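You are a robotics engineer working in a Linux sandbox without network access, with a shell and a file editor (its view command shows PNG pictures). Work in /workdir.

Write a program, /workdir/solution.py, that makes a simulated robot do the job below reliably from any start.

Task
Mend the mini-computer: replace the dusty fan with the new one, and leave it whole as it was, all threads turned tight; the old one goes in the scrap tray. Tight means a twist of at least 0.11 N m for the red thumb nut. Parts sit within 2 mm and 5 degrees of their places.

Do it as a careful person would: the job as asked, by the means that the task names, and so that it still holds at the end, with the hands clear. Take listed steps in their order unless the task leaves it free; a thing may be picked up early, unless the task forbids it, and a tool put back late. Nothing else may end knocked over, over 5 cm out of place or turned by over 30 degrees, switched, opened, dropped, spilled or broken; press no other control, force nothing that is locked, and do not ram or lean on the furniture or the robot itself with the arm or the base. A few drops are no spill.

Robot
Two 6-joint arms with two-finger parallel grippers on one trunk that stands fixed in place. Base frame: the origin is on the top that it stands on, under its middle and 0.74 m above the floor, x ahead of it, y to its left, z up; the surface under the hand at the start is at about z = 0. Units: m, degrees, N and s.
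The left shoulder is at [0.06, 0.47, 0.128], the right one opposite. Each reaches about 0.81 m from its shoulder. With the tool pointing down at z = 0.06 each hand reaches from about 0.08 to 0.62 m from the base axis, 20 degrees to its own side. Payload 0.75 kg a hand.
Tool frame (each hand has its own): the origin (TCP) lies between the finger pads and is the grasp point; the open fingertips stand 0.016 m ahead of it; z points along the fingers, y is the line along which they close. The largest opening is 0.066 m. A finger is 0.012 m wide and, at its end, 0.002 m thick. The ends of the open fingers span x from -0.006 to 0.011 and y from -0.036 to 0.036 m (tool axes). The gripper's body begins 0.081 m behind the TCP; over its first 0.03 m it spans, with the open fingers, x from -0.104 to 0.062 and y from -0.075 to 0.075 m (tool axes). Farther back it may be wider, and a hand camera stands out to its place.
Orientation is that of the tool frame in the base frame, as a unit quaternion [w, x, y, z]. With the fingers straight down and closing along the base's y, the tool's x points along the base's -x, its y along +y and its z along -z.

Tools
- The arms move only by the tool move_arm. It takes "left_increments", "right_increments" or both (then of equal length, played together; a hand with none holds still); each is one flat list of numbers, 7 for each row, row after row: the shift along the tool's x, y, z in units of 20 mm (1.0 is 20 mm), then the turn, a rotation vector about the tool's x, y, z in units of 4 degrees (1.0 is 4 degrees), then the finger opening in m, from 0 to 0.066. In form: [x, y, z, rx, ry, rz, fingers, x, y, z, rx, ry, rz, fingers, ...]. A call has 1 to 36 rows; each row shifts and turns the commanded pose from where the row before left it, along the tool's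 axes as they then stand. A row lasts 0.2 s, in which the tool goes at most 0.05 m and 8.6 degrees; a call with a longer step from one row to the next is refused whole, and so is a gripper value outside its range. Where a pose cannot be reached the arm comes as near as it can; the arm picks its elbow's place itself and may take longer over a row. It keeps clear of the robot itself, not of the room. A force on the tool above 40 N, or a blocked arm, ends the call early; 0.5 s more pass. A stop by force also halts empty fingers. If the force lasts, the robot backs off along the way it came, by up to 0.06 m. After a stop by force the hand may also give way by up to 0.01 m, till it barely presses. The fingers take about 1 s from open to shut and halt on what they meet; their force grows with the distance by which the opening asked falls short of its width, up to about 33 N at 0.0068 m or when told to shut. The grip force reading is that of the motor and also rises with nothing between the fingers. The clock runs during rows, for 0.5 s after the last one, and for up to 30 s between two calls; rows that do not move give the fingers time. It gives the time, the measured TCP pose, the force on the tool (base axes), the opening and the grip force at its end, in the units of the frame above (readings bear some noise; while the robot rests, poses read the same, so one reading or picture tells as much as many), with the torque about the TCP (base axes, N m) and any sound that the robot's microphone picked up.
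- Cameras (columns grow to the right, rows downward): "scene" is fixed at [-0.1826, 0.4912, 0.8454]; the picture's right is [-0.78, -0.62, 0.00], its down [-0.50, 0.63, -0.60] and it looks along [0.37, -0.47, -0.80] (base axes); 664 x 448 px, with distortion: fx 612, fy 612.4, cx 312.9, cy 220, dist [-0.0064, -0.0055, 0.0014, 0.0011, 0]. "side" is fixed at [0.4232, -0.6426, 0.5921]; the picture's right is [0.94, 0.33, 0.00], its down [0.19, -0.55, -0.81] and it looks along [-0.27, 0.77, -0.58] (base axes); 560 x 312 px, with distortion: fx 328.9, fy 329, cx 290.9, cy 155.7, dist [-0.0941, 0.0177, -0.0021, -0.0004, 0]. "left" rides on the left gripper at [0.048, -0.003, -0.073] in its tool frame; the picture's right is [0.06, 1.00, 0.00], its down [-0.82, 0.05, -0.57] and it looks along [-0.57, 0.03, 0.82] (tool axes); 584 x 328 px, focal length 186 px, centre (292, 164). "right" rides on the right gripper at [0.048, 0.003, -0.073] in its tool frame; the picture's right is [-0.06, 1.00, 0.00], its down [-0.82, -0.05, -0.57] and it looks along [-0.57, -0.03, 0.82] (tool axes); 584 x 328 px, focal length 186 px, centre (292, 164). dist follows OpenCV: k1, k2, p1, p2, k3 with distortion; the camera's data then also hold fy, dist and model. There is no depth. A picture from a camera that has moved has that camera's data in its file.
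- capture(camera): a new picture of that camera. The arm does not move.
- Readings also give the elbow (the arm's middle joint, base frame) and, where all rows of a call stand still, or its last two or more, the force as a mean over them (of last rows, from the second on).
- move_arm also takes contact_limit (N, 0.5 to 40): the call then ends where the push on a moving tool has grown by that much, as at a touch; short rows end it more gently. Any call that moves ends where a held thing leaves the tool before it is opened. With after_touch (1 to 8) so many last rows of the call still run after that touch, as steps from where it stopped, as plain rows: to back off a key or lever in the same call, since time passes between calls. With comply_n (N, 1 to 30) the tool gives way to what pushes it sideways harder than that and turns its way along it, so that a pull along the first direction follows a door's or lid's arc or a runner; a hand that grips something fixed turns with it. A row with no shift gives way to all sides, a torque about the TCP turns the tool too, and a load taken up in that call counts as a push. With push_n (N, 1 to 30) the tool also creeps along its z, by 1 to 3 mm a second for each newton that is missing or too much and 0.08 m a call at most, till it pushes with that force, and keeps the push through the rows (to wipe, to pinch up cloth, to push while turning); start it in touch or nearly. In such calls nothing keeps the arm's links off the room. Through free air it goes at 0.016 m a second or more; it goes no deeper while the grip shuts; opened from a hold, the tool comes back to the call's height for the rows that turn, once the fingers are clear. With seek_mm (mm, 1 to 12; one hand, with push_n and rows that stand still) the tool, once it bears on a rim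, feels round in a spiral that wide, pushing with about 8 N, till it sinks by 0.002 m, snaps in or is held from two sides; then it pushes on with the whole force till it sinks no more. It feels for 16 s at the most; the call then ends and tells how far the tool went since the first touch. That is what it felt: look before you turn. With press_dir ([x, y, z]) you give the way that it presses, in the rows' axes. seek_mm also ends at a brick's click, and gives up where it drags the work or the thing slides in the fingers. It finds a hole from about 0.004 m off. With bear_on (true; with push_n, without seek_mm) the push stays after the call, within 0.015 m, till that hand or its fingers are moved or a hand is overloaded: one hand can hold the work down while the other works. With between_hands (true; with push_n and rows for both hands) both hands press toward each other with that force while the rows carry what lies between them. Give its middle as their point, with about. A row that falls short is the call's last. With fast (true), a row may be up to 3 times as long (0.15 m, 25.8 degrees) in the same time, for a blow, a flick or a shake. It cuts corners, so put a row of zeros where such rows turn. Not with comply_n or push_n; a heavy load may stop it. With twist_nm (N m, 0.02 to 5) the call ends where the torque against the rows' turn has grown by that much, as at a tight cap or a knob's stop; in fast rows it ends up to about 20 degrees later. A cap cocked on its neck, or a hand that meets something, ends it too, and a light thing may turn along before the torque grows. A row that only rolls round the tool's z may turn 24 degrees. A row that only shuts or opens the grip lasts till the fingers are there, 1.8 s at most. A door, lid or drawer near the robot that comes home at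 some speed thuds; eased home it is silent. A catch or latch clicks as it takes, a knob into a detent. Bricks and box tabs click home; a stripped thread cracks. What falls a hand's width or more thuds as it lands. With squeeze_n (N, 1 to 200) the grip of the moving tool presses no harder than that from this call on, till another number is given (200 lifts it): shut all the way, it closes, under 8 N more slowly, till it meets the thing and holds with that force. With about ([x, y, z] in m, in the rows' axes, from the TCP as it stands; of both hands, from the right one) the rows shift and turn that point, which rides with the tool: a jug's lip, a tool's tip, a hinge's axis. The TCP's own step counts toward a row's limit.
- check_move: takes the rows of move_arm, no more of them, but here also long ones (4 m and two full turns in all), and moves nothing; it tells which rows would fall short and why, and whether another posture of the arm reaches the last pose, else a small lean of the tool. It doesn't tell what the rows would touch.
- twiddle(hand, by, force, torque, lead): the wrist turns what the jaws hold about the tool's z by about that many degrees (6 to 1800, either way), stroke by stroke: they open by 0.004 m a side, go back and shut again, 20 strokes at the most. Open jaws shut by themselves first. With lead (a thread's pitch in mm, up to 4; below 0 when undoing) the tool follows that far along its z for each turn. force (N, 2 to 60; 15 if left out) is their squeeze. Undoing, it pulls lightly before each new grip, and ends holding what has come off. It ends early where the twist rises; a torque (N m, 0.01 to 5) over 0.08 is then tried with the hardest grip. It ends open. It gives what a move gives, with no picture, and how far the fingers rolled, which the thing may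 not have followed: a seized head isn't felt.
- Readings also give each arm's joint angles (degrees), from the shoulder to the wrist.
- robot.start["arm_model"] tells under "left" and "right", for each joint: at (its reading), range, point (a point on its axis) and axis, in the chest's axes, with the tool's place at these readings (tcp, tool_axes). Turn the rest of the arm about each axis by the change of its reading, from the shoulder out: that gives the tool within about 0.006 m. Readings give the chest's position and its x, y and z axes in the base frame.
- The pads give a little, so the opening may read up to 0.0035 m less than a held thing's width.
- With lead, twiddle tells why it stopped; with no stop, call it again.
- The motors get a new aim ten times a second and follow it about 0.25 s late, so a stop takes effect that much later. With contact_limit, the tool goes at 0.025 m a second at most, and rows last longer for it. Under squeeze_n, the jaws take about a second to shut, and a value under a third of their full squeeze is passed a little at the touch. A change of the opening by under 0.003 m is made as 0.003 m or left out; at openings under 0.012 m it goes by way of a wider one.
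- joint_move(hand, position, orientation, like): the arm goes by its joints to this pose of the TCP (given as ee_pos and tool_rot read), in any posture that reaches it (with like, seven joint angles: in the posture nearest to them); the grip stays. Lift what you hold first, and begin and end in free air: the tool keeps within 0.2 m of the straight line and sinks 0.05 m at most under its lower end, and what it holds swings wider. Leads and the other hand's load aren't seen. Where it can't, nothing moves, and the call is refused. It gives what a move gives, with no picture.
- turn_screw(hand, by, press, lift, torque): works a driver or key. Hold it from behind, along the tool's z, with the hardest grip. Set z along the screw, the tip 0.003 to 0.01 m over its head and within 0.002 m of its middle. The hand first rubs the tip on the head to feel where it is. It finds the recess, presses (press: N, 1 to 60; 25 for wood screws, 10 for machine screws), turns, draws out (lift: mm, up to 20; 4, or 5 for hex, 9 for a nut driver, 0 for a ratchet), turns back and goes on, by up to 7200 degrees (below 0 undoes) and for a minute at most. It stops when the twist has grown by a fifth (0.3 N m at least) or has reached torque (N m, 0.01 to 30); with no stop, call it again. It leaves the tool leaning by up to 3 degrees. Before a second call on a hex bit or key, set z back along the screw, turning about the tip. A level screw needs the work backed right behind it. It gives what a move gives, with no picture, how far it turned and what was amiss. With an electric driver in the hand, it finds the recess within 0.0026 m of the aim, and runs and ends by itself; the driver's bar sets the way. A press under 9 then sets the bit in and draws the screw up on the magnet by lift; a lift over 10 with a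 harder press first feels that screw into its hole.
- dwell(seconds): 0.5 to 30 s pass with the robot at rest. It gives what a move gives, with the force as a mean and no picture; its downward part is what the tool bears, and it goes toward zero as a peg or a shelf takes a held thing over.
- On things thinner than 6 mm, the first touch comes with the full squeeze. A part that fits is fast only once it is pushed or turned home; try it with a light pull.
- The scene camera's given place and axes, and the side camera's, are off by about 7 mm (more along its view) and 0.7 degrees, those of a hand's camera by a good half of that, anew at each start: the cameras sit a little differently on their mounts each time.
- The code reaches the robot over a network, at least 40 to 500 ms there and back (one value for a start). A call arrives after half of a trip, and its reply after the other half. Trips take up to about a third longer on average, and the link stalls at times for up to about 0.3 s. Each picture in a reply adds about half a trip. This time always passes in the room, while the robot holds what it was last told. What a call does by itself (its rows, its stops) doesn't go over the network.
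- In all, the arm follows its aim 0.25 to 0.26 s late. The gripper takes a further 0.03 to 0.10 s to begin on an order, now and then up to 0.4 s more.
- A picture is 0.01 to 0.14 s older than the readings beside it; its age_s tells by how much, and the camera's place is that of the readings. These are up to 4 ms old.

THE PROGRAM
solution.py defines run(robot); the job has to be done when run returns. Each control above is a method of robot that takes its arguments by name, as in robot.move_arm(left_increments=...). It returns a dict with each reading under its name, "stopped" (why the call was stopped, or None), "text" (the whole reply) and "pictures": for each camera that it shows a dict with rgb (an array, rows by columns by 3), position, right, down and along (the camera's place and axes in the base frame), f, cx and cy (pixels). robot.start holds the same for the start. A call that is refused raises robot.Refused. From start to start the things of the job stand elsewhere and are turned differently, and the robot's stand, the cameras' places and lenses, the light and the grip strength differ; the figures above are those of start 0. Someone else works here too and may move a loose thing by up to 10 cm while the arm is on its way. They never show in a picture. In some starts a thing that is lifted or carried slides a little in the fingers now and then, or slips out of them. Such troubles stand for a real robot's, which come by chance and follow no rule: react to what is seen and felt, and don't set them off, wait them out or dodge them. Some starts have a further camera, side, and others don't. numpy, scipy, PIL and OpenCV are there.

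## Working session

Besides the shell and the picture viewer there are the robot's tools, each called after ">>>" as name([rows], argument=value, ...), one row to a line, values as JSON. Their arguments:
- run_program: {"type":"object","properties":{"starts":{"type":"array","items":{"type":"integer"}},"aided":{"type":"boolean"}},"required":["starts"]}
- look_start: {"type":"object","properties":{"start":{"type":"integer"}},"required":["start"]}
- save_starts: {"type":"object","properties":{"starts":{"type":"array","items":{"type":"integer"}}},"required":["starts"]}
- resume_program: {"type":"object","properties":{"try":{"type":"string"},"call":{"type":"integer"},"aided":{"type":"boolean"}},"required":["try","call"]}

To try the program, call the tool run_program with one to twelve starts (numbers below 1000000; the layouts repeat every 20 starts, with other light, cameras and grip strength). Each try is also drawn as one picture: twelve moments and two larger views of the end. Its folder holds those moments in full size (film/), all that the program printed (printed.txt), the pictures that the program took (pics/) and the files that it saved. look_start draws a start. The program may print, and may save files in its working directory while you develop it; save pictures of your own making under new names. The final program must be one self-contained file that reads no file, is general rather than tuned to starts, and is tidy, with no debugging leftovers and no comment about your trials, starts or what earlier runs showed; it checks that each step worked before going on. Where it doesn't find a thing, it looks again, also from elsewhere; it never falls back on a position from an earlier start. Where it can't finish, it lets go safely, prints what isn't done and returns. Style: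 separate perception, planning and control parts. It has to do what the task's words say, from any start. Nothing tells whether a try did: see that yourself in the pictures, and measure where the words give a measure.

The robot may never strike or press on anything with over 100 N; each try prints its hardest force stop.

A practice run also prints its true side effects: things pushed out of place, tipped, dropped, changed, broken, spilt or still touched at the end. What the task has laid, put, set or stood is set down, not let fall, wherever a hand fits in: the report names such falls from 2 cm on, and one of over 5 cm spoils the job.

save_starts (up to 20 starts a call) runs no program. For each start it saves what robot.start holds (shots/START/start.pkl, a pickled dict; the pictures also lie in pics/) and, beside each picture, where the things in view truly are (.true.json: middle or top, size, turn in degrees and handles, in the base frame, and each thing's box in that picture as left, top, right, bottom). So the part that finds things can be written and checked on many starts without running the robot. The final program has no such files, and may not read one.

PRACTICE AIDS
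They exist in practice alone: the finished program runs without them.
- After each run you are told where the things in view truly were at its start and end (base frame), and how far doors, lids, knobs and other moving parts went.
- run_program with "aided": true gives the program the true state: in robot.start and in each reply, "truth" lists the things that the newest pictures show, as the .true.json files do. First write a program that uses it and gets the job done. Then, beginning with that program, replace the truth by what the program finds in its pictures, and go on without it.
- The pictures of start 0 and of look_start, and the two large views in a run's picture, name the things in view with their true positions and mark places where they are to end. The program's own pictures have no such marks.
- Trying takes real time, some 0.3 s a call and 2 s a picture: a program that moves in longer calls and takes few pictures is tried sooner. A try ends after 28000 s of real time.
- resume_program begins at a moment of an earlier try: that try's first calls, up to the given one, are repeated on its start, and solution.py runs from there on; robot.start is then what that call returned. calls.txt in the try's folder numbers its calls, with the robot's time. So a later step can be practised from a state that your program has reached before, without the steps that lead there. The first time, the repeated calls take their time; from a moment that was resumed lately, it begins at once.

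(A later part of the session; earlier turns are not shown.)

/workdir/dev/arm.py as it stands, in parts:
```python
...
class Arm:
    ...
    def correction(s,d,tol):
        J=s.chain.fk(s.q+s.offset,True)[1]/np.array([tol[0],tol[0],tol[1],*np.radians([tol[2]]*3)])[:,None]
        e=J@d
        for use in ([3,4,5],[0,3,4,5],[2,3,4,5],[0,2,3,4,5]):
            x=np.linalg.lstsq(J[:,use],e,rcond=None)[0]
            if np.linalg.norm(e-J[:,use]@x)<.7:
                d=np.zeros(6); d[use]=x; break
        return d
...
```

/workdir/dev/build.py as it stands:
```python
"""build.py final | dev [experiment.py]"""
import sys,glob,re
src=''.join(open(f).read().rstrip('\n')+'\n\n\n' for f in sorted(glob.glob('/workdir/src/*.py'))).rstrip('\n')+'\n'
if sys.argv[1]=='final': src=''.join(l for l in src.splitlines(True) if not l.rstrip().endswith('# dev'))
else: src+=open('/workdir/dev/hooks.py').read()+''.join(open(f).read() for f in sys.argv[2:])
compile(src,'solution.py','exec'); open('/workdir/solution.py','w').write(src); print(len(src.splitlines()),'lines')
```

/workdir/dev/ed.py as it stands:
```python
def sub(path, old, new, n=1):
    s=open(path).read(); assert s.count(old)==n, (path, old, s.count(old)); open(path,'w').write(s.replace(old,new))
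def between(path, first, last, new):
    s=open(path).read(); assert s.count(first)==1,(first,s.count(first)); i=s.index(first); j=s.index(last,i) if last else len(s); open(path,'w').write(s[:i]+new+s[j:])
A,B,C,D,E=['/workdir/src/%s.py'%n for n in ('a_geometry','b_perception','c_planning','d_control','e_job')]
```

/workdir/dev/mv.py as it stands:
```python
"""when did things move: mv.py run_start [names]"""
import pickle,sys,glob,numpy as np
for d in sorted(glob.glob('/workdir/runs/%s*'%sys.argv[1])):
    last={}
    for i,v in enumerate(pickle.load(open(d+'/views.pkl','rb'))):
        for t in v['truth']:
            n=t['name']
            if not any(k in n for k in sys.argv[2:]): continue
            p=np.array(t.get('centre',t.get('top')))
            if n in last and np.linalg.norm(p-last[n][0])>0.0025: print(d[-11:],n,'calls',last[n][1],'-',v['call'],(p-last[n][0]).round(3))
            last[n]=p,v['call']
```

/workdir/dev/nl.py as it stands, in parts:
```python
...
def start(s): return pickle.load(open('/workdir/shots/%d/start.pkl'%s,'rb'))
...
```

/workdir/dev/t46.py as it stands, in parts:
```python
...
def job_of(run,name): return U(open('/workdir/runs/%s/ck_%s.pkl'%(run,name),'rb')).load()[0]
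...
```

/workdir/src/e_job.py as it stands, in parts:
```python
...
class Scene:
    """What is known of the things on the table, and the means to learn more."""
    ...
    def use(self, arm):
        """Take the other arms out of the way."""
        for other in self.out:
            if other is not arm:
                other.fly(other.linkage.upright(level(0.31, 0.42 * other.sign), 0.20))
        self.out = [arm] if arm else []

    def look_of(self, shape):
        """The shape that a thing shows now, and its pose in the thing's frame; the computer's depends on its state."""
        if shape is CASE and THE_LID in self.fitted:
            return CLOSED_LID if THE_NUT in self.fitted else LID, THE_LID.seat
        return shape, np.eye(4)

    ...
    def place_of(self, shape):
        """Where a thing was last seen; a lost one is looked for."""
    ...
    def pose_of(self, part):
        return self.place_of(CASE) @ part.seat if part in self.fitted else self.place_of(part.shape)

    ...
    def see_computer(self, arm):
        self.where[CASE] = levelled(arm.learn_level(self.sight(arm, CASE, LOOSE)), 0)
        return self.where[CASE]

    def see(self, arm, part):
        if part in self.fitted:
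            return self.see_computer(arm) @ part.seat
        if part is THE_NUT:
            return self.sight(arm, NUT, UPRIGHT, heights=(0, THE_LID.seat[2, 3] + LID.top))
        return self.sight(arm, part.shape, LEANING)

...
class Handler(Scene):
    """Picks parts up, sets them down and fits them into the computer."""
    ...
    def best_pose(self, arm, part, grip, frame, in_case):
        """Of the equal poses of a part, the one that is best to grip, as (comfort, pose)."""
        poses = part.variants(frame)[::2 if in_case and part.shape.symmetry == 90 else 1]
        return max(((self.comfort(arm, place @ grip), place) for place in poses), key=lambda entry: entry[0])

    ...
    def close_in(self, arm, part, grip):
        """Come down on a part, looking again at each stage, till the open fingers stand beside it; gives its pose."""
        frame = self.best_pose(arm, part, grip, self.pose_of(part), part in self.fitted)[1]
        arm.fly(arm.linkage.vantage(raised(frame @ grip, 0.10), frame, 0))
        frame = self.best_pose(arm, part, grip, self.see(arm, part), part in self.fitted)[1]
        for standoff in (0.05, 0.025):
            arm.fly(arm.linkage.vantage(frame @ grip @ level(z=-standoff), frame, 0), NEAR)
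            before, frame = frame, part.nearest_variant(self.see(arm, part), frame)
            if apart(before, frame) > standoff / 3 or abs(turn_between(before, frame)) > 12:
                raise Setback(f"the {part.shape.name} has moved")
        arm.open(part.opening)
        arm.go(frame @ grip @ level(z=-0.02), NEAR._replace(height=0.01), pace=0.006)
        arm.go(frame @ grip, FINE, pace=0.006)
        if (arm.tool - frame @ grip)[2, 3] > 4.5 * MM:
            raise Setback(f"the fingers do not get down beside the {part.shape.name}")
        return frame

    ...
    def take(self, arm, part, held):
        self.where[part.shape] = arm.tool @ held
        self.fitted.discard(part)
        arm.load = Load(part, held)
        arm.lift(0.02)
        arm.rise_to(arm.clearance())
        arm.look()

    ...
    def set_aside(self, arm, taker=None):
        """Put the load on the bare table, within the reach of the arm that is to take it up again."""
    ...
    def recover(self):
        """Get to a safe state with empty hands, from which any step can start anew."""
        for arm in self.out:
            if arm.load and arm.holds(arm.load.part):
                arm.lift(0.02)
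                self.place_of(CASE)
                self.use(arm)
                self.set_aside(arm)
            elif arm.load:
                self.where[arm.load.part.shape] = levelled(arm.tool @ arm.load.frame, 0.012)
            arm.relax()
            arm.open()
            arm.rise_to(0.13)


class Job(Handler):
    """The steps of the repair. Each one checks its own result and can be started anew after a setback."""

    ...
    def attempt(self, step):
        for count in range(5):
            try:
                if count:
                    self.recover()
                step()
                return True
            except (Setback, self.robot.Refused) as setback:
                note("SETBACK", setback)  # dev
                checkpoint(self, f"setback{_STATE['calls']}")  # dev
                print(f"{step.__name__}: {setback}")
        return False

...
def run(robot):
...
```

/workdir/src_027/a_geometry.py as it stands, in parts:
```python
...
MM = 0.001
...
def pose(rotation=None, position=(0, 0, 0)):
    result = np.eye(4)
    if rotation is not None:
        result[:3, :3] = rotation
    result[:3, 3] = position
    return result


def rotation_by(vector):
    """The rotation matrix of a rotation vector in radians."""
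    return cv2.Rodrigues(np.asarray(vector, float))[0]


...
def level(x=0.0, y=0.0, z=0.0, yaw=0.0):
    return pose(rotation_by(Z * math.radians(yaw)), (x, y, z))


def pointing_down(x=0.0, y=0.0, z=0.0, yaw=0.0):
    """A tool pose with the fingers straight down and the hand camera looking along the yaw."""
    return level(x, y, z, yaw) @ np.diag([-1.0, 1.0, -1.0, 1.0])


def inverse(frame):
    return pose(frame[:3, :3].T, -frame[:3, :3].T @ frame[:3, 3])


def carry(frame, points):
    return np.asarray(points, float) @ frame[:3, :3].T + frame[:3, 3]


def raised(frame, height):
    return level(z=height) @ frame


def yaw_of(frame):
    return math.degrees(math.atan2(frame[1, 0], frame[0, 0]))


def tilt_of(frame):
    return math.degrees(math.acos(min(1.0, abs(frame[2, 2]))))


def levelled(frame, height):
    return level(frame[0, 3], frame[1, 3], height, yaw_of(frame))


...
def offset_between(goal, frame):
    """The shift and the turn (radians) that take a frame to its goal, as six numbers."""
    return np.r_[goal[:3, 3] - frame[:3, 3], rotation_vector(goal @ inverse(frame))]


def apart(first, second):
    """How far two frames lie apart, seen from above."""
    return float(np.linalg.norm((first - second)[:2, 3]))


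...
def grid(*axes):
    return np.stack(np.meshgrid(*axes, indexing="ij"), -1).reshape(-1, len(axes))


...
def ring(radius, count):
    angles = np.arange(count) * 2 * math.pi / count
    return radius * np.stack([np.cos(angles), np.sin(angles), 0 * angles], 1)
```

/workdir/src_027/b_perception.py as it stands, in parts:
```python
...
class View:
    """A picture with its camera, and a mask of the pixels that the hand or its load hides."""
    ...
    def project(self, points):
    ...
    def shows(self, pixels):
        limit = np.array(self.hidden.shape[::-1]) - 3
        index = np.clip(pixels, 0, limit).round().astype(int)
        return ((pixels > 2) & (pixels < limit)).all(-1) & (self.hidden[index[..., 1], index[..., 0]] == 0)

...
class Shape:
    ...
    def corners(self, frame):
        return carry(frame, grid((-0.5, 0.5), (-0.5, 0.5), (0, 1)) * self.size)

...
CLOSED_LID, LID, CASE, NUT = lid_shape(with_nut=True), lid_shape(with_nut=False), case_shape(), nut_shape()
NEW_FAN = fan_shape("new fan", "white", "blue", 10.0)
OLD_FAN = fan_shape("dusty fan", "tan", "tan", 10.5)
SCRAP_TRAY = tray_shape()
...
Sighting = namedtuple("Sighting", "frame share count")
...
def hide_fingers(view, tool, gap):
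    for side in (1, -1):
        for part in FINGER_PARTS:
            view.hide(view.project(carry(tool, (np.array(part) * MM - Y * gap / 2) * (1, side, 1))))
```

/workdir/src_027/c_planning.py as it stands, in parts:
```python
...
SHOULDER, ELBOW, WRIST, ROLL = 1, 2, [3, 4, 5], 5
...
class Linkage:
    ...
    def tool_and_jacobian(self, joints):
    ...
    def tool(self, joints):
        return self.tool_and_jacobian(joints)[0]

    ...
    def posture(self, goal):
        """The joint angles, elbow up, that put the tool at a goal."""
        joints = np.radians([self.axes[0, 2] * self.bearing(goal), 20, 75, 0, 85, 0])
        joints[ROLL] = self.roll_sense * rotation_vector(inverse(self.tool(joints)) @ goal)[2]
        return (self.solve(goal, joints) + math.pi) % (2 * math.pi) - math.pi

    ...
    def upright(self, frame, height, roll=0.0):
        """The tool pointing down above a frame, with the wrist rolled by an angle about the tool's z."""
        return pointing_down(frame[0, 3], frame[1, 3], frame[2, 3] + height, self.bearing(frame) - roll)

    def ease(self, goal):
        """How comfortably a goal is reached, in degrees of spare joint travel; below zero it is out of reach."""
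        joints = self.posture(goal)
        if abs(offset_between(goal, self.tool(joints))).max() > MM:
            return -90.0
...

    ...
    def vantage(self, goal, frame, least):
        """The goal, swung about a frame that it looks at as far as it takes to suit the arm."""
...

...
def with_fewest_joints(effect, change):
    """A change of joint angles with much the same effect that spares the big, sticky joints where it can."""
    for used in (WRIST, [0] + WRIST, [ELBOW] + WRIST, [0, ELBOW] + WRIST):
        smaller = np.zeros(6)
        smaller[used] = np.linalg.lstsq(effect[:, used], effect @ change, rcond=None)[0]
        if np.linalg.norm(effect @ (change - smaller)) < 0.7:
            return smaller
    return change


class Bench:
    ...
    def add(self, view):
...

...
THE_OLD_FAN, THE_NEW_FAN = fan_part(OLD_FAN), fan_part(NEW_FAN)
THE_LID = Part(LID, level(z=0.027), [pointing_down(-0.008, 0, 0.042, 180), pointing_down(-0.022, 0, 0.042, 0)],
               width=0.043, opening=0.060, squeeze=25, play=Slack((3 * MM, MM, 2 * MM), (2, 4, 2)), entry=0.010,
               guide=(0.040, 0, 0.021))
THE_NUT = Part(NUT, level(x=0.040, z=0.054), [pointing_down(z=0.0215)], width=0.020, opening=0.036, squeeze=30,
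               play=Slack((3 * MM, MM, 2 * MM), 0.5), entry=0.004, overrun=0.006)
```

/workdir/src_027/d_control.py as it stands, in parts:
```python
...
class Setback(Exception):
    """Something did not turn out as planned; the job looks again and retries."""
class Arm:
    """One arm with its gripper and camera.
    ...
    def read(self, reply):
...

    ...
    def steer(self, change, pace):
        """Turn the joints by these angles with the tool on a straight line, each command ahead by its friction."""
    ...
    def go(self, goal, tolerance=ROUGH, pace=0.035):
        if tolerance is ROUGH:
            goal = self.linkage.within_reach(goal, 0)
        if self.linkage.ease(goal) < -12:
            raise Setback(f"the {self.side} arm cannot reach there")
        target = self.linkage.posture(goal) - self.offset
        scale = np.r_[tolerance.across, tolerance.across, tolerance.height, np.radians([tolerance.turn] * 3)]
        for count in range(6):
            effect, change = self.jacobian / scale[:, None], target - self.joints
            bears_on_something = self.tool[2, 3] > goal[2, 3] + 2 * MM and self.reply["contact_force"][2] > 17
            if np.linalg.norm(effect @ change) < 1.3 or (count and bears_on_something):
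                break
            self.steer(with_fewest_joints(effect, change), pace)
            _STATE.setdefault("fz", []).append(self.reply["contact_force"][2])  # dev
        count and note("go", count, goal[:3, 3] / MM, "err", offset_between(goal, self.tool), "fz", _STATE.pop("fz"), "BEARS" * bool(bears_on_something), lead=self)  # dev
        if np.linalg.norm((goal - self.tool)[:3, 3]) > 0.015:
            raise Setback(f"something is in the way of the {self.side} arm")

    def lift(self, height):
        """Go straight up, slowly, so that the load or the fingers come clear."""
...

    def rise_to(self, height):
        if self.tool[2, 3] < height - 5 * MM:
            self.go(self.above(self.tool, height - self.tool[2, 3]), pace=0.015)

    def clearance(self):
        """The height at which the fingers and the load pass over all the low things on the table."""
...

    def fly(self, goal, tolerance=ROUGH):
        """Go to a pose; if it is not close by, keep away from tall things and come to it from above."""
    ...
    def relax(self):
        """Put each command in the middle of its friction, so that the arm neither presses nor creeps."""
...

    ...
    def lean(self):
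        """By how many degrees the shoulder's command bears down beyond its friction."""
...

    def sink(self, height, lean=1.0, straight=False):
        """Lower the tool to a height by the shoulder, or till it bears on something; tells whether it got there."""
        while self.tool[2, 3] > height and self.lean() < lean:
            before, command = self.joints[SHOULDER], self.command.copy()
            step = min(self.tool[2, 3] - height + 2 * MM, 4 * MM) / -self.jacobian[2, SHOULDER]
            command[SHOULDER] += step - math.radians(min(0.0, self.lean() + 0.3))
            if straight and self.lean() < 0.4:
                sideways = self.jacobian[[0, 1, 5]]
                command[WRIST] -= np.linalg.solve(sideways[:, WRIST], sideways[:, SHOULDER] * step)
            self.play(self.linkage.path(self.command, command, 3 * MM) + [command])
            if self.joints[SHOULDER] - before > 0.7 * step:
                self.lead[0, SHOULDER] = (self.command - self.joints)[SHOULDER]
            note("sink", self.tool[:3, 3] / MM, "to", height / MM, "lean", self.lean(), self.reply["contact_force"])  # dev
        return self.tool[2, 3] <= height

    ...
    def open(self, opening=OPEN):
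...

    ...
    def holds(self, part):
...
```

```bash
cd /workdir && awk '/INJECTED DROP dusty/{f=1} f' runs/029_start49/out.txt | cut -c1-170 | grep -v "sink\|=== setb" | head -32; echo; awk '/INJECTED DROP new/{f=1} f' runs/029_start57/out.txt | cut -c1-170 | grep -E "see|spot|SETB" | head -12;  grep -B3 -A4 "not where it was" runs/029_start41/out.txt | cut -c1-170; python3 dev/mv.py 029_start41 "new fan" | head -3
```

```text
190 326 INJECTED DROP dusty fan <317.3 249.2 147.1 y-1.0 t-0.8,-0.7>
191 327 SETBACK injected drop
193 329 hand for dusty fan [ 33.81 -90.  ] [ 33.78 -90.  ]
194 331 l go 1 [316.66 249.24 132.  ] err [ 1.19 -0.92 -4.62  1.19  1.04 -0.15] fz [2.5]  cj [ 0.11 -1.69  0.42 -0.14 -0.43  0.27]
195 331 see dusty fan 0.59 20 <375.9 331.8 7.9 y65.9 t14.3,45.0> v32
195 331 SETBACK the dusty fan is not where it was
198 339 l go 2 [324.   417.19 200.  ] err [ 1.29  0.56 -5.75  0.34  1.19  0.01] fz [-7.2, -0.9]  cj [-0.5   0.51 -0.72  0.06 -0.41 -0.51]
199 339 spot dusty fan <215.7 193.8 9.0 y26.2 t-3.4,0.2>
199 339 hand for dusty fan [ 26.52 -90.  ] [ 33.52 -90.  ]
200 343 l go 1 [215.8  195.01 128.93] err [ 0.55  1.03  3.07 -0.41 -0.04  0.4 ] fz [-1.7]  cj [-0.1  -0.05 -0.79  0.25 -0.23 -0.46]
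201 343 see dusty fan 0.78 107 <220.6 233.0 0.1 y26.2 t2.2,0.4> v33
202 346 l go 1 [221.07 230.38 102.  ] err [ 0.95 -2.83  4.3  -0.45 -0.71 -0.18] fz [5.1]  cj [-0.02 -0.03 -0.52 -0.29  0.25 -0.09]
204 349 l go 2 [221.07 230.38  70.05] err [ 0.81 -0.54  1.3   0.44 -0.26 -0.14] fz [6.1, 4.3]  cj [ 0.14  0.1  -0.08 -0.04 -0.28 -0.  ]
205 349 see dusty fan 0.83 114 <219.3 232.9 -0.3 y26.3 t-0.1,-0.7> v34
206 352 l go 1 [218.81 233.    44.69] err [-0.45  1.28 -1.67 -0.03 -0.13 -0.01] fz [5.3]  cj [ 0.07  0.12  0.39  0.03 -0.8   0.11]
207 352 see dusty fan 0.76 104 <219.6 232.9 -0.1 y26.2 t0.5,-0.1> v35
208 354 t: 354.0 | left joints allow a turn about the tool's z of: [170.0, -180.0] | stops so far: 1, the hardest at 44 N | stopped in row 9 (left hand): the force on the
209 355 SETBACK the left arm stopped short: stopped in row 9 (left hand): the force on the tool passed its limit at 44 N (the readings are from after the stop); the comma
211 359 l go 1 [218.99 231.14 130.  ] err [-1.16  0.68  3.18 -0.37  0.01 -0.12] fz [-8.1]  cj [-0.04 -1.84 -0.78  0.18  0.21 -0.23]
211 359 hand for dusty fan [ 22.95 -90.  ] [ 33.52 -90.  ]
212 363 l go 1 [219.51 232.78 119.88] err [ 0.69 -0.46  3.91 -0.01  0.08  0.06] fz [4.2]  cj [-0.12 -0.12 -0.18  0.08 -0.03  0.08]
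213 363 see dusty fan 0.81 109 <219.2 232.8 -0.1 y26.2 t0.3,-0.2> v36
214 366 l go 1 [218.91 232.38  69.92] err [-0.81  0.57 -0.91  0.16  0.16 -0.01] fz [5.3]  cj [ 0.12  0.19 -0.06  0.23 -0.01  0.09]
215 366 see dusty fan 0.81 110 <219.3 232.9 -0.1 y26.1 t0.5,-0.4> v37
216 368 l go 1 [219.07 232.44  44.92] err [ 1.34  0.34 -0.13 -0.01 -0.14  0.04] fz [5.5]  cj [-0.06  0.24 -0.08 -0.07 -0.12  0.03]
217 368 see dusty fan 0.67 90 <219.1 233.0 0.2 y26.2 t0.2,0.2> v38
218 375 l go 1 [219.17 232.95  20.15] err [ 0.72  0.34  0.54 -0.05  0.03  0.49] fz [5.2]  cj [-0.24  0.16 -0.12  0.29 -0.02  0.02]
220 378 shut 49.30 16.20 [218.65 232.52  19.81]
221 380 l go 1 [218.65 232.52  39.81] err [-1.29  0.64 -0.77  0.15  0.09 -0.1 ] fz [-9.1]  cj [ 0.02 -1.84 -0.59  0.1   0.18  0.11]
222 383 l go 1 [219.94 231.88 102.69] err [ 0.41 -1.42  0.19  0.14  0.03 -0.2 ] fz [-8.4]  cj [ 0.06 -1.52 -0.97  0.24  0.37 -0.01]
223 383 held dusty fan 0.81 89 <-1.0 0.1 19.7 y-0.4 t-0.0,-0.4>
224 385 l go 1 [318.34 252.38 140.  ] err [-0.4  -0.6  -1.3  -0.21 -0.18 -0.35] fz [-4.5]  cj [-0.14  0.08 -0.61 -0.02 -0.18 -0.25]

199 343 SETBACK injected drop
204 352 see computer 1.00 127 <189.9 35.1 0.0 y-142.6 t0.1,-0.0> v41
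208 357 see computer 0.98 118 <190.2 35.0 -0.3 y-142.6 t-0.1,0.2> v42
210 359 see computer 0.97 105 <190.5 35.1 -0.0 y-142.6 t0.1,0.0> v43
213 365 see new fan 0.21 27 <310.5 -237.8 8.4 y179.6 t-40.8,-12.5> v44
213 365 SETBACK the new fan is not where it was
216 372 spot new fan None
218 376 spot new fan <360.2 -293.3 11.4 y22.6 t6.0,4.6>
221 384 see computer 0.97 109 <190.6 34.9 -0.0 y-142.6 t-0.1,-0.0> v46
223 387 see computer 0.95 115 <190.7 34.9 0.1 y-142.6 t0.0,0.1> v47
228 393 see computer 0.99 108 <190.5 34.8 -0.1 y-142.6 t0.1,0.1> v48
235 406 see new fan 0.38 50 <352.0 -318.3 37.5 y21.3 t-5.5,-26.8> v49
219 400 r go 1 [204.26 -27.7  102.  ] err [ 1.31  2.02  4.75  0.89 -0.51  0.4 ] fz [-5.3]  cj [ 0.06 -2.22 -0.72  0.03 -0.02 -0.24]
220 404 r go 1 [ 256.05 -273.88  122.95] err [-0.07  0.6  -2.57 -0.46  0.69  0.36] fz [0.9]  cj [-0.11 -1.39 -0.24  0.21  0.31  0.06]
221 404 see new fan 0.57 77 <248.9 -282.8 14.0 y10.6 t2.6,9.1> v40
221 404 SETBACK the new fan is not where it was
221 404 === setback221
223 412 r go 1 [ 323.98 -417.2   200.  ] err [-1.02 -0.19  1.61 -0.05  0.21 -0.31] fz [-5.5]  cj [-0.1  -0.13 -0.9   0.02  0.47  0.09]
224 412 spot new fan <255.1 -270.0 4.5 y6.2 t11.3,1.4>
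224 412 hand for new fan [-90.     5.98] [34.18 34.79]
029_start41 new fan calls 265 - 273 [-0.002 -0.002  0.077]
029_start41 new fan calls 273 - 276 [-0.053  0.257 -0.014]
029_start41 new fan calls 276 - 278 [ 0.004 -0.001 -0.015]
```

```bash
cd /workdir && cat > dev/t50.py <<'EOF'
__name__='x'
exec(open('/workdir/dev/t46.py').read())
job=job_of('029_start43','setback242'); arm=job.arms[0]; L=arm.linkage
print(np.degrees(arm.joints),np.degrees(arm.offset),np.degrees(L.limits))
for P in ((208.97,-96.65,20.57),(208.97,-96.65,80.57),(205.67,-86.22,103.51),(202.41,-78.44,130),(174,-56,132)):
    g=pointing_down(*np.array(P)*MM,yaw_of(arm.tool)+180); print(P,L.ease(g),np.degrees(L.posture(g)),np.degrees(L.posture(g)-arm.offset))
for r in np.arange(.18,.64,.02):
    print('%.2f'%r,[ '%.0f'%L.ease(L.upright(level(.06+r*.25,.47-r*.968),h)) for h in (.02,.07,.10,.13,.2)], np.degrees(L.posture(L.upright(level(.06+r*.25,.47-r*.968),.1))).round())
EOF
python3 dev/t50.py; sed -n '236,243p' runs/029_start43/calls.txt | cut -c1-200;  grep -h " go [3-5] " runs/02[5-9]_*/out.txt | awk '{print $5}' | sort | uniq -c
```

```text
[ 75.44  62.58  13.41   1.84 106.18 100.14] [ 0.    0.21  0.19 -1.99 -0.12  0.  ] [[-175.  175.]
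 [-104.   70.]
 [   2.  178.]
 [-175.  175.]
 [-105.  126.]
 [-175.  175.]]
(208.97, -96.65, 20.57) 12.74075750808042 [ 75.28  58.19  34.74   0.03  87.1  100.01] [ 75.28  57.98  34.55   2.02  87.23 100.01]
(208.97, -96.65, 80.57) -6.312854330651682 [ 75.28  62.    15.69   0.03 102.34 100.01] [ 75.28  61.8   15.49   2.02 102.47 100.01]
(205.67, -86.22, 103.51) 3.587577506530227 [ 75.33  54.72  25.59   0.03  99.72 100.07] [ 75.33  54.52  25.39   2.02  99.85 100.07]
(202.41, -78.44, 130) 3.009218897174385 [ 75.45  52.36  25.01   0.03 102.66 100.19] [ 75.45  52.16  24.82   2.02 102.78 100.19]
(174, -56, 132) 25.66256377103059 [ 77.78  40.01  47.66   0.03  92.36 102.51] [ 77.78  39.81  47.47   2.02  92.48 102.51]
0.18 ['6', '11', '15', '20', '32'] [ 76. -29. 143.   0.  67.  -0.]
0.20 ['9', '14', '18', '23', '34'] [ 76. -25. 140.   0.  65.  -0.]
0.22 ['13', '18', '22', '26', '37'] [ 76. -21. 136.   0.  64.  -0.]
0.24 ['17', '22', '25', '29', '40'] [ 76. -17. 133.   0.  64.  -0.]
0.26 ['21', '25', '29', '33', '43'] [ 76. -13. 129.   0.  63.  -0.]
0.28 ['25', '29', '32', '36', '47'] [ 76.  -9. 126.   0.  64.  -0.]
0.30 ['29', '33', '36', '40', '50'] [ 76.  -5. 122.   0.  64.  -0.]
0.32 ['33', '37', '40', '44', '50'] [ 76.  -2. 118.   0.  64.  -0.]
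0.34 ['38', '42', '45', '48', '50'] [ 76.   2. 113.   0.  65.  -0.]
0.36 ['42', '46', '49', '50', '50'] [ 76.   5. 109.   0.  66.  -0.]
0.38 ['47', '50', '50', '50', '50'] [ 76.   9. 104.   0.  67.  -0.]
0.40 ['50', '50', '50', '50', '50'] [76. 12. 99.  0. 69. -0.]
0.42 ['50', '50', '50', '50', '50'] [76. 16. 94.  0. 70. -0.]
0.44 ['50', '50', '50', '50', '50'] [76. 19. 89.  0. 72. -0.]
0.46 ['50', '50', '50', '50', '46'] [76. 23. 83.  0. 74. -0.]
0.48 ['50', '50', '50', '50', '38'] [76. 27. 77.  0. 77. -0.]
0.50 ['50', '50', '48', '44', '29'] [76. 31. 70.  0. 79. -0.]
0.52 ['48', '44', '40', '35', '18'] [76. 35. 62.  0. 83. -0.]
0.54 ['40', '35', '31', '25', '-3'] [76. 41. 53.  0. 87. -0.]
0.56 ['30', '24', '19', '11', '-90'] [76. 47. 41.  0. 92. -0.]
0.58 ['18', '9', '-4', '-90', '-90'] [ 76.  59.  18.   0. 103.  -0.]
0.60 ['-90', '-90', '-90', '-90', '-90'] [ 76.  65.   6.   0. 109.  -0.]
0.62 ['-90', '-90', '-90', '-90', '-90'] [ 76.  66.   6.   0. 108.  -0.]
236 428.3 s move_arm
237 431.0 s move_arm
238 432.7 s move_arm
239 434.4 s move_arm
240 436.9 s move_arm
241 438.6 s move_arm
242 440.3 s move_arm
243 443.2 s move_arm
    133 3
     79 4
    111 5
```

```bash
cd /workdir && python3 - <<'EOF'
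exec(open('/workdir/dev/ed.py').read())
sub(C,'''    """A change of joint angles with much the same effect that spares the big, sticky joints where it can."""
    for used in (WRIST, [0] + WRIST, [ELBOW] + WRIST, [0, ELBOW] + WRIST):
''','''    """A change of joint angles with much the same effect that spares the big, sticky joints a small correction."""
    if abs(change[[SHOULDER, ELBOW]]).max() > math.radians(4):
        return change
    for used in (WRIST, [0] + WRIST, [ELBOW] + WRIST, [0, ELBOW] + WRIST):
''')
sub(D,'''            effect, change = self.jacobian / scale[:, None], target - self.joints
            bears_on_something = self.tool[2, 3] > goal[2, 3] + 2 * MM and self.reply["contact_force"][2] > 17
            if np.linalg.norm(effect @ change) < 1.3 or (count and bears_on_something):
                break
            self.steer(with_fewest_joints(effect, change), pace)
''','''            bears_on_something = self.tool[2, 3] > goal[2, 3] + 2 * MM and self.reply["contact_force"][2] > 17
            if np.linalg.norm(offset_between(goal, self.tool) / scale) < 1.3 or (count and bears_on_something):
                break
            self.steer(with_fewest_joints(self.jacobian / scale[:, None], target - self.joints), pace)
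''')
sub(D,'''    def rise_to(self, height):
''','''    def lift_clear(self):
        if self.tool[2, 3] < self.clearance() - 0.015:
            self.lift(0.02)
        self.rise_to(self.clearance())

    def rise_to(self, height):
''')
sub(D,'''        while self.tool[2, 3] > height and self.lean() < lean:
''','''        followed = 0.0
        while self.tool[2, 3] > height and self.lean() < lean + 0.6 * (followed > 0.35):
''')
sub(D,'''            if self.joints[SHOULDER] - before > 0.7 * step:
''','''            followed = (self.joints[SHOULDER] - before) / step
            if followed > 0.7:
''')
sub(E,'''        arm.lift(0.02)
        arm.rise_to(arm.clearance())
''','''        arm.lift_clear()
''')
sub(E,'''            if arm.load and arm.holds(arm.load.part):
                arm.lift(0.02)
                self.place_of(CASE)
                self.use(arm)
                self.set_aside(arm)
            elif arm.load:
                self.where[arm.load.part.shape] = levelled(arm.tool @ arm.load.frame, 0.012)
            arm.relax()
            arm.open()
            arm.rise_to(0.13)
''','''            if arm.load and arm.holds(arm.load.part):
                arm.lift_clear()
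                self.place_of(CASE)
                self.use(arm)
                self.set_aside(arm)
            fallen = arm.load
            if fallen:
                self.where[fallen.part.shape] = levelled(arm.tool @ fallen.frame, 0.012)
            arm.relax()
            arm.open()
            arm.rise_to(0.14)
            if fallen:
                self.see(arm, fallen.part)
''')
sub(E,'''        frame = self.best_pose(arm, part, grip, self.pose_of(part), part in self.fitted)[1]
        arm.fly(arm.linkage.vantage(raised(frame @ grip, 0.10), frame, 0))
        frame = self.best_pose(arm, part, grip, self.see(arm, part), part in self.fitted)[1]
''','''        before = self.best_pose(arm, part, grip, self.pose_of(part), part in self.fitted)[1]
        arm.fly(arm.linkage.vantage(raised(before @ grip, 0.10), before, 0))
        comfort, frame = self.best_pose(arm, part, grip, self.see(arm, part), part in self.fitted)
        if comfort < 5 and apart(before, frame) > 0.01:
            raise Setback(f"the {part.shape.name} lies out of the {arm.side} arm's reach")
''')
sub(E,'for count in range(5):','for count in range(8):')
EOF
python3 dev/build.py dev; python3 - <<'EOF'
import pickle,numpy as np
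s=pickle.load(open('/workdir/shots/0/start.pkl','rb')); print(s.keys()); print(s['arm_model']['left']); print(s['text'][:300])
EOF
```

```text
1664 lines
dict_keys(['stopped', 'text', 't', 'left_ee_pos', 'left_tool_rot', 'left_contact_force', 'left_moment', 'left_finger_gap', 'left_finger_force', 'left_joint angles', 'left_elbow', 'right_ee_pos', 'right_tool_rot', 'right_contact_force', 'right_moment', 'right_finger_gap', 'right_finger_force', 'right_joint angles', 'right_elbow', 'chest position', 'chest axes', 'pictures', 'arm_model'])
{'at': [40.31, 6.3, 0.01, 84.2, -0.05, 90.17, 40.24], 'range': [[-175.0, 175.0], [-104.0, 70.0], [0.0, 0.0], [2.0, 178.0], [-175.0, 175.0], [-105.0, 126.0], [-175.0, 175.0]], 'point': [[0.06, 0.47, -0.048], [0.06, 0.47, 0.0], [0.06, 0.47, 0.0], [0.1302, 0.4104, 0.2917], [0.2828, 0.281, 0.29], [0.359, 0.2164, 0.2891], [0.3581, 0.2172, 0.1844]], 'axis': [[0.0, 0.0, -1.0], [0.6469, 0.7626, 0.0], [0.0, 0.0, 0.0], [0.6469, 0.7626, 0.0], [-0.7626, 0.6468, 0.0086], [0.6469, 0.7626, 0.0008], [0.0084, -0.0082, 0.9999]], 'slides': [False, False, False, False, False, False, False], 'tcp': [0.3574, 0.218, 0.0894], 'tool_axes': [[-1.0, 0.0002, 0.0076], [0.0003, 1.0, 0.0082], [-0.0076, 0.0082, -0.9999]]}
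t: 0.0
left_ee_pos: [0.3573, 0.218, 0.2174]
left_tool_rot: [-0.003, 0.0, 1.0, 0.004]
left_contact_force: [0.3, 0.2, 0.4]
left_moment: [-0.02, 0.03, -0.03]
left_finger_gap: 0.0659
left_finger_force: 0.0
left_joint angles: [40.3, 6.3, 0.0, 84.2, 0.0, 90.2, 40.2]
left_elbow: [0.1301, 0.41, 0.42]
right_
```

```bash
cd /workdir && nproc && free -g | head -2 && cat > dev/mock.py <<'EOF'
"""Kinematic mock: the real planning and job code on random layouts, with perfect joints and perception."""
import os; os.environ['OMP_NUM_THREADS']=os.environ['OPENBLAS_NUM_THREADS']='1'
import sys,glob,pickle,io,time,traceback
exec(''.join(open(f).read() for f in sorted(glob.glob('/workdir/src/*.py'))))
cv2.setNumThreads(1); np.set_printoptions(precision=3,suppress=True,linewidth=200)
STARTS=[pickle.load(open('/workdir/shots/%d/start.pkl'%s,'rb')) for s in range(20)]
LOG=[]; _STATE={'calls':0}; W=None
def note(*a,**k): LOG.append(' '.join('<%.0f %.0f %.0f y%.0f t%.0f>'%(*x[:3,3]*1000,yaw_of(x),tilt_of(x)) if isinstance(x,np.ndarray) and x.shape==(4,4) else str(x) for x in a)[:150])
def checkpoint(job,name): W.step=name if 'setback' not in name else W.step; note('===',name)
def box(f,sx,sy,sz): return carry(f,grid((-sx/2,sx/2),(-sy/2,sy/2),(0,sz)))
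def poly(f,sx,sy): return np.float32(carry(f,np.array([[-1,-1,0],[-1,1,0],[1,1,0],[1,-1,0]])*(sx/2,sy/2,0))[:,:2])
def overlap(a,b): return cv2.intersectConvexConvex(a,b)[0]>0
class World:
    def __init__(s,seed):
        r=s.r=np.random.default_rng(seed); U=r.uniform; s.round=r.random()<0.15
        while True:
            T=level(U(.3,.4),U(-.04,.04),0,180) if s.round else np.eye(4)
            s.leaf=T@level(U(.42,.58),U(-.09,.13),0,U(-4,4))
            case=T@level(U(.125,.38),U(-.09,.13),0,U(-180,180)); scrap=T@level(U(.15,.39),U(.2,.36),0,U(-125,-55)); s.tray=T@level(U(.19,.41),U(-.32,-.17),0,U(-30,30))
            a,d=U(0,360),U(.03,.095); tilt=U(0,19) if d<.06 else U(10,19)
            fan=s.tray@level(yaw=a)@pose(rotation_by(Y*math.radians(tilt)),(d,0,.008))@level(yaw=U(0,90))
            P=[poly(s.leaf,.193+.02,.44),poly(case,.15,.136),poly(scrap,.16,.14),poly(s.tray,.14,.14),poly(np.eye(4),.11,.11),poly(level(.06,.47),.22,.22),poly(level(.06,-.47),.22,.22)]
            far=lambda f:min(np.hypot(f[0,3]-.06,f[1,3]-y) for y in (.47,-.47))
            if any(overlap(p,q) for p,q in itertools.combinations(P,2)) or overlap(poly(fan,.06,.06),P[0]) or overlap(poly(fan,.06,.06),P[1]): continue
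            if far(case)>.56 or far(scrap)<.2 or far(fan)<.18: continue
            break
        s.at={CASE:case,SCRAP_TRAY:scrap,NEW_FAN:fan,OLD_FAN:case@THE_OLD_FAN.seat,LID:case@THE_LID.seat,NUT:case@level(x=.04,z=.0502)}
        s.st=STARTS[7 if s.round else r.choice([i for i in range(20) if i!=7])]; s.side=r.random()<.5
        s.held=None; s.hits={}; s.step=''; s.mover=r.choice([NEW_FAN,LID,NUT,SCRAP_TRAY,None]); s.moved=''; s.nut=.0502
        s.text='%scase %s leaf %s scrap %s fan %s'%('ROUND '*s.round,*['(%.0f %.0f %.0f)'%(f[0,3]*1e3,f[1,3]*1e3,yaw_of(f)) for f in (case,s.leaf,scrap,fan)])
    def hulls(s,arms):
        H=[carry(s.leaf,[(x,y,z) for y in (-.21,.21) for x,z in ((-.0965,0),(.0965,0),(.055,.265))]),box(s.tray,.12,.12,.008),np.vstack([ring(.05,12),ring(.05,12)+.04*Z]),np.vstack([ring(.02,8),ring(.02,8)+.45*Z])]
        H+=[k.corners(f) for k,f in s.at.items()]
        for a in arms:
            b=a.linkage.pivots[0]*(1,1,0); H+=[np.vstack([ring(.1,8)+b,ring(.06,8)+b+.12*Z]),carry(a.tool,grid((-.06,.06),(-.06,.06),(-.08,-.22)))]
            e=b+.42*Z
            for p,q in ((b,e),(e,a.tool[:3,3]+.2*Z)): H.append(np.vstack([p+grid((-.03,.03),(-.03,.03),(-.03,.03)),q+grid((-.03,.03),(-.03,.03),(-.03,.03))]))
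        return H
    def render(s,pic,arms,error):
        v=View(pic); im=np.full(pic['rgb'].shape,150,np.uint8)
        ray=carry(pose(v.camera[:3,:3]),np.dstack([(np.dstack(np.meshgrid(np.arange(im.shape[1]),np.arange(im.shape[0])))-v.centre)/v.focal,np.ones(im.shape[:2])]))
        P=v.camera[:3,3]+ray*(v.camera[2,3]/np.maximum(-ray[...,2:],1e-3)); x0,x1=(-.3,.45) if s.round else (-.15,s.leaf[0,3]+.13)
        im[(P[...,0]>x0)&(P[...,0]<x1)&(abs(P[...,1])<.6)]=(80,110,135); v.distortion=v.distortion*0
        for h in s.hulls(arms):
            if carry(inverse(v.camera),h)[:,2].min()>.01: cv2.fillConvexPoly(im,cv2.convexHull(v.project(h).clip(-5000,5000).astype(np.int32)),(150,150,150))
        return dict(pic,rgb=im,dist=np.zeros(5),position=np.array(pic['position'])+s.r.normal(0,error,3))
    def support(s,shape,f):
        c=inverse(s.at[CASE])@f; part={p.shape:p for p in (THE_NUT,THE_LID,THE_OLD_FAN,THE_NEW_FAN)}[shape]
        if apart(c,part.seat)<.01: return part.seat[2,3]
        return .003 if apart(f,s.at[SCRAP_TRAY])<.04 else 0.
    def check(s,arm):
        P=carry(arm.tool,BODY)
        if s.held and s.held[0] is arm: P=np.vstack([P,s.held[1].corners(arm.tool@s.held[2])])
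        L=carry(inverse(s.leaf),P); depth=np.min([L[:,0]+.0965-L[:,2]*.57,.0965-L[:,0],.21-abs(L[:,1]),.265-L[:,2]],0).max()
        mast=(np.where(P[:,2]<.04,.05,.022)-np.hypot(P[:,0],P[:,1])).max()
        for n,d in (('leaflet',depth),('mast',mast)):
            if d>s.hits.get(n,(0.002,))[0]: s.hits[n]=(round(d,3),s.step,tuple((arm.tool[:3,3]*1000).round()),len(LOG))
    def disturb(s,shape):
        if shape is not s.mover or s.at[shape][2,3]>.02 or (s.held and s.held[1] is shape) or (shape in (LID,NUT) and 'put' not in s.step): return
        s.mover=None
        for _ in range(50):
            a=s.r.uniform(0,6.3); f=levelled(level(*s.r.uniform(.04,.1)*np.array([np.cos(a),np.sin(a)]))@s.at[shape],0)
            P=[poly(s.leaf,.213,.44),poly(s.tray,.13,.13),poly(np.eye(4),.11,.11),poly(level(.06,.47),.22,.22),poly(level(.06,-.47),.22,.22)]+[poly(g,*k.size[:2]+.03) for k,g in s.at.items() if k is not shape]
            if not any(overlap(poly(f,*shape.size[:2]),p) for p in P) and .18<min(np.hypot(f[0,3]-.06,f[1,3]-y) for y in (.47,-.47))<.57 and f[0,3]>-.1:
                s.at[shape]=f; s.moved='moved %s to (%.0f %.0f)'%(shape.name,*f[:2,3]*1000); note(s.moved); return
BODY=np.vstack([grid((-104,62),(-50,-25,0,25,50),(-81,-111)),grid((-60,-20,20),(-72,72),(-81,-111)),grid([0],(-36,36),[16]),ring(35,8)-(0,0,190)])*MM
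class Robot:
    class Refused(Exception): pass
    def __init__(s): s.start=dict(W.st); s.arms=[]; s.start['pictures']={k:W.render(v,[],.008) for k,v in W.st['pictures'].items() if k=='scene' or (k=='side' and W.side)}
    def capture(s,camera): return dict(pictures={camera:W.render(W.st['pictures'][camera],s.arms,.008)})
Arm.LEAD=Arm.LEAD*0; Arm.LEAD_RANGE=Arm.LEAD_RANGE*0
def resync(s): s.command=s.joints; s.robot.arms.append(s) if s not in s.robot.arms else 0
def play(s,commands,**o):
    _STATE['calls']+=1
    for a,c in zip([s.command]+commands,commands):
        if (c<s.linkage.limits[:,0]).any() or (c>s.linkage.limits[:,1]).any() or abs(c-a)[:5].max()>.5: note('LIMIT',np.degrees(a),np.degrees(c)); s.command=s.joints; raise Setback('joint limit')
        t=s.linkage.tool(c)
        if W.held and W.held[0] is s:
            f=t@W.held[2]
            if f[2,3]<min(W.support(W.held[1],f)-.0008,W.at[W.held[1]][2,3]-1e-4): continue
            W.at[W.held[1]]=f
        s.joints=c; s.tool,s.jacobian=s.linkage.tool_and_jacobian(c); s.reading=s.tool; W.check(s)
    s.command=commands[-1]
    if s.opening>0: s.gap=s.opening; W.held=None if W.held and W.held[0] is s else W.held
def grasp(s,part,squeeze):
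    s.opening=0.; s.gap=part.width; W.held=(s,part.shape,inverse(s.tool)@W.at[part.shape]); note('shut',s.tool,'ease',s.linkage.ease(s.tool))
def look(s):
    pic=W.st['pictures'][s.side]; cam=s.tool@MOUNT[s.side]
    pic=dict(pic,position=cam[:3,3],right=cam[:3,0],down=cam[:3,1],along=cam[:3,2])
    v=View(W.render(pic,[],.004) if W.step=='survey' else pic); hide_fingers(v,s.tool,s.gap); return v
def sight(s,arm,shape,slack,heights=()):
    W.disturb(shape); v=arm.look(); f=W.at[shape]; seen,seat=s.look_of(shape); px=v.project(carry(f@seat,grid((-.3,0,.3),(-.3,0,.3),[1])*seen.size))
    note('see',shape.name,f,'from',arm.tool)
    if v.shows(px).mean()<.3 or apart(f,s.where[shape])>.13: s.lost.add(shape); raise Setback(f'the {shape.name} is not where it was')
    s.where[shape]=f; return f
def search_in(s,views,shape):
    f=W.at[shape]; s.where[shape]=level(*W.r.normal(0,.012,2))@f; s.lost.discard(shape)
_roll=Arm.roll
def roll(s,a): _roll(s,a); return .3*(W.step=='tighten_nut' and s.opening==0)
def on_stud(s,arm): s.see_computer(arm); return .05 if W.step!='take_nut_off' else .054
MOUNT={k:inverse(pose(Rotation.from_quat(np.roll(STARTS[0][k+'_tool_rot'],-1)).as_matrix(),STARTS[0][k+'_ee_pos']))@View(STARTS[0]['pictures'][k]).camera for k in ('left','right')}
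Arm.resync,Arm.play,Arm.grasp,Arm.look,Arm.roll,Arm.learn_level=resync,play,grasp,look,roll,lambda s,f:f
Scene.sight,Scene.search_in,Scene.see_nut_on_stud=sight,search_in,on_stud
fit_edges=lambda v,shape,*a,**k:Sighting(inverse(W.at[CASE])@W.at[shape],1,100)
_unscrew=Handler.unscrew
def unscrew(s): W.at[NUT]=W.at[CASE]@THE_NUT.seat; return _unscrew(s)
Handler.unscrew=unscrew
def one(seed):
    global W
    W=World(seed); LOG.clear(); _STATE['calls']=0; out=io.StringIO(); t=time.time()
    with contextlib.redirect_stdout(out):
        try: run(Robot())
        except Exception: print('CRASH',traceback.format_exc()[-400:])
    lines=out.getvalue().splitlines(); ok=lines[-1].startswith('Done')
    return seed,ok,W.text+' '+W.moved+' side'*W.side,W.hits,list(dict.fromkeys(lines[:-1] if ok else lines)),_STATE['calls'],time.time()-t
if __name__=='__main__':
    if len(sys.argv)==2:
        r=one(int(sys.argv[1])); print('\n'.join('%d %s'%(i,l) for i,l in enumerate(LOG) if not l.startswith(('sink','aim','roll')))); print(r)
    else:
        import multiprocessing as mp
        R=mp.Pool(os.cpu_count()).map(one,range(int(sys.argv[1]),int(sys.argv[2])),1); pickle.dump(R,open('/workdir/dev/mock.pkl','wb'))
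        for seed,ok,text,hits,lines,calls,t in R:
            if not ok or any(h[0]>.015 for h in hits.values()): print(seed,'ok' if ok else 'FAILED',text,{k:v[:3] for k,v in hits.items()},lines[:4] if not ok else '')
        print('done',sum(r[1] for r in R),'of',len(R),'with hits',sum(bool(r[3]) for r in R),'setbacks',sum(bool(r[4]) for r in R),'cpu',np.mean([r[6] for r in R]))
EOF
time python3 dev/mock.py 0 | tail -5 | cut -c1-600
```

```text
2
               total        used        free      shared  buff/cache   available
Mem:               3           0           3           0           0           3
266 twist 0.3 idle 0.0
267 === withdraw
268 go 1 [212.293 121.75  140.   ] err [ 0. -0.  0.  0.  0.  0.] fz [-0.6] 
269 go 1 [323.994 417.201 200.   ] err [ 0. -0.  0.  0.  0. -0.] fz [-0.6] 
(0, True, 'case (249 106 156) leaf (535 26 -2) scrap (236 291 -102) fan (352 -302 -38) ', {}, [], 193, 8.037611246109009)
real	0m8.661s
user	0m8.414s
sys	0m0.153s
```

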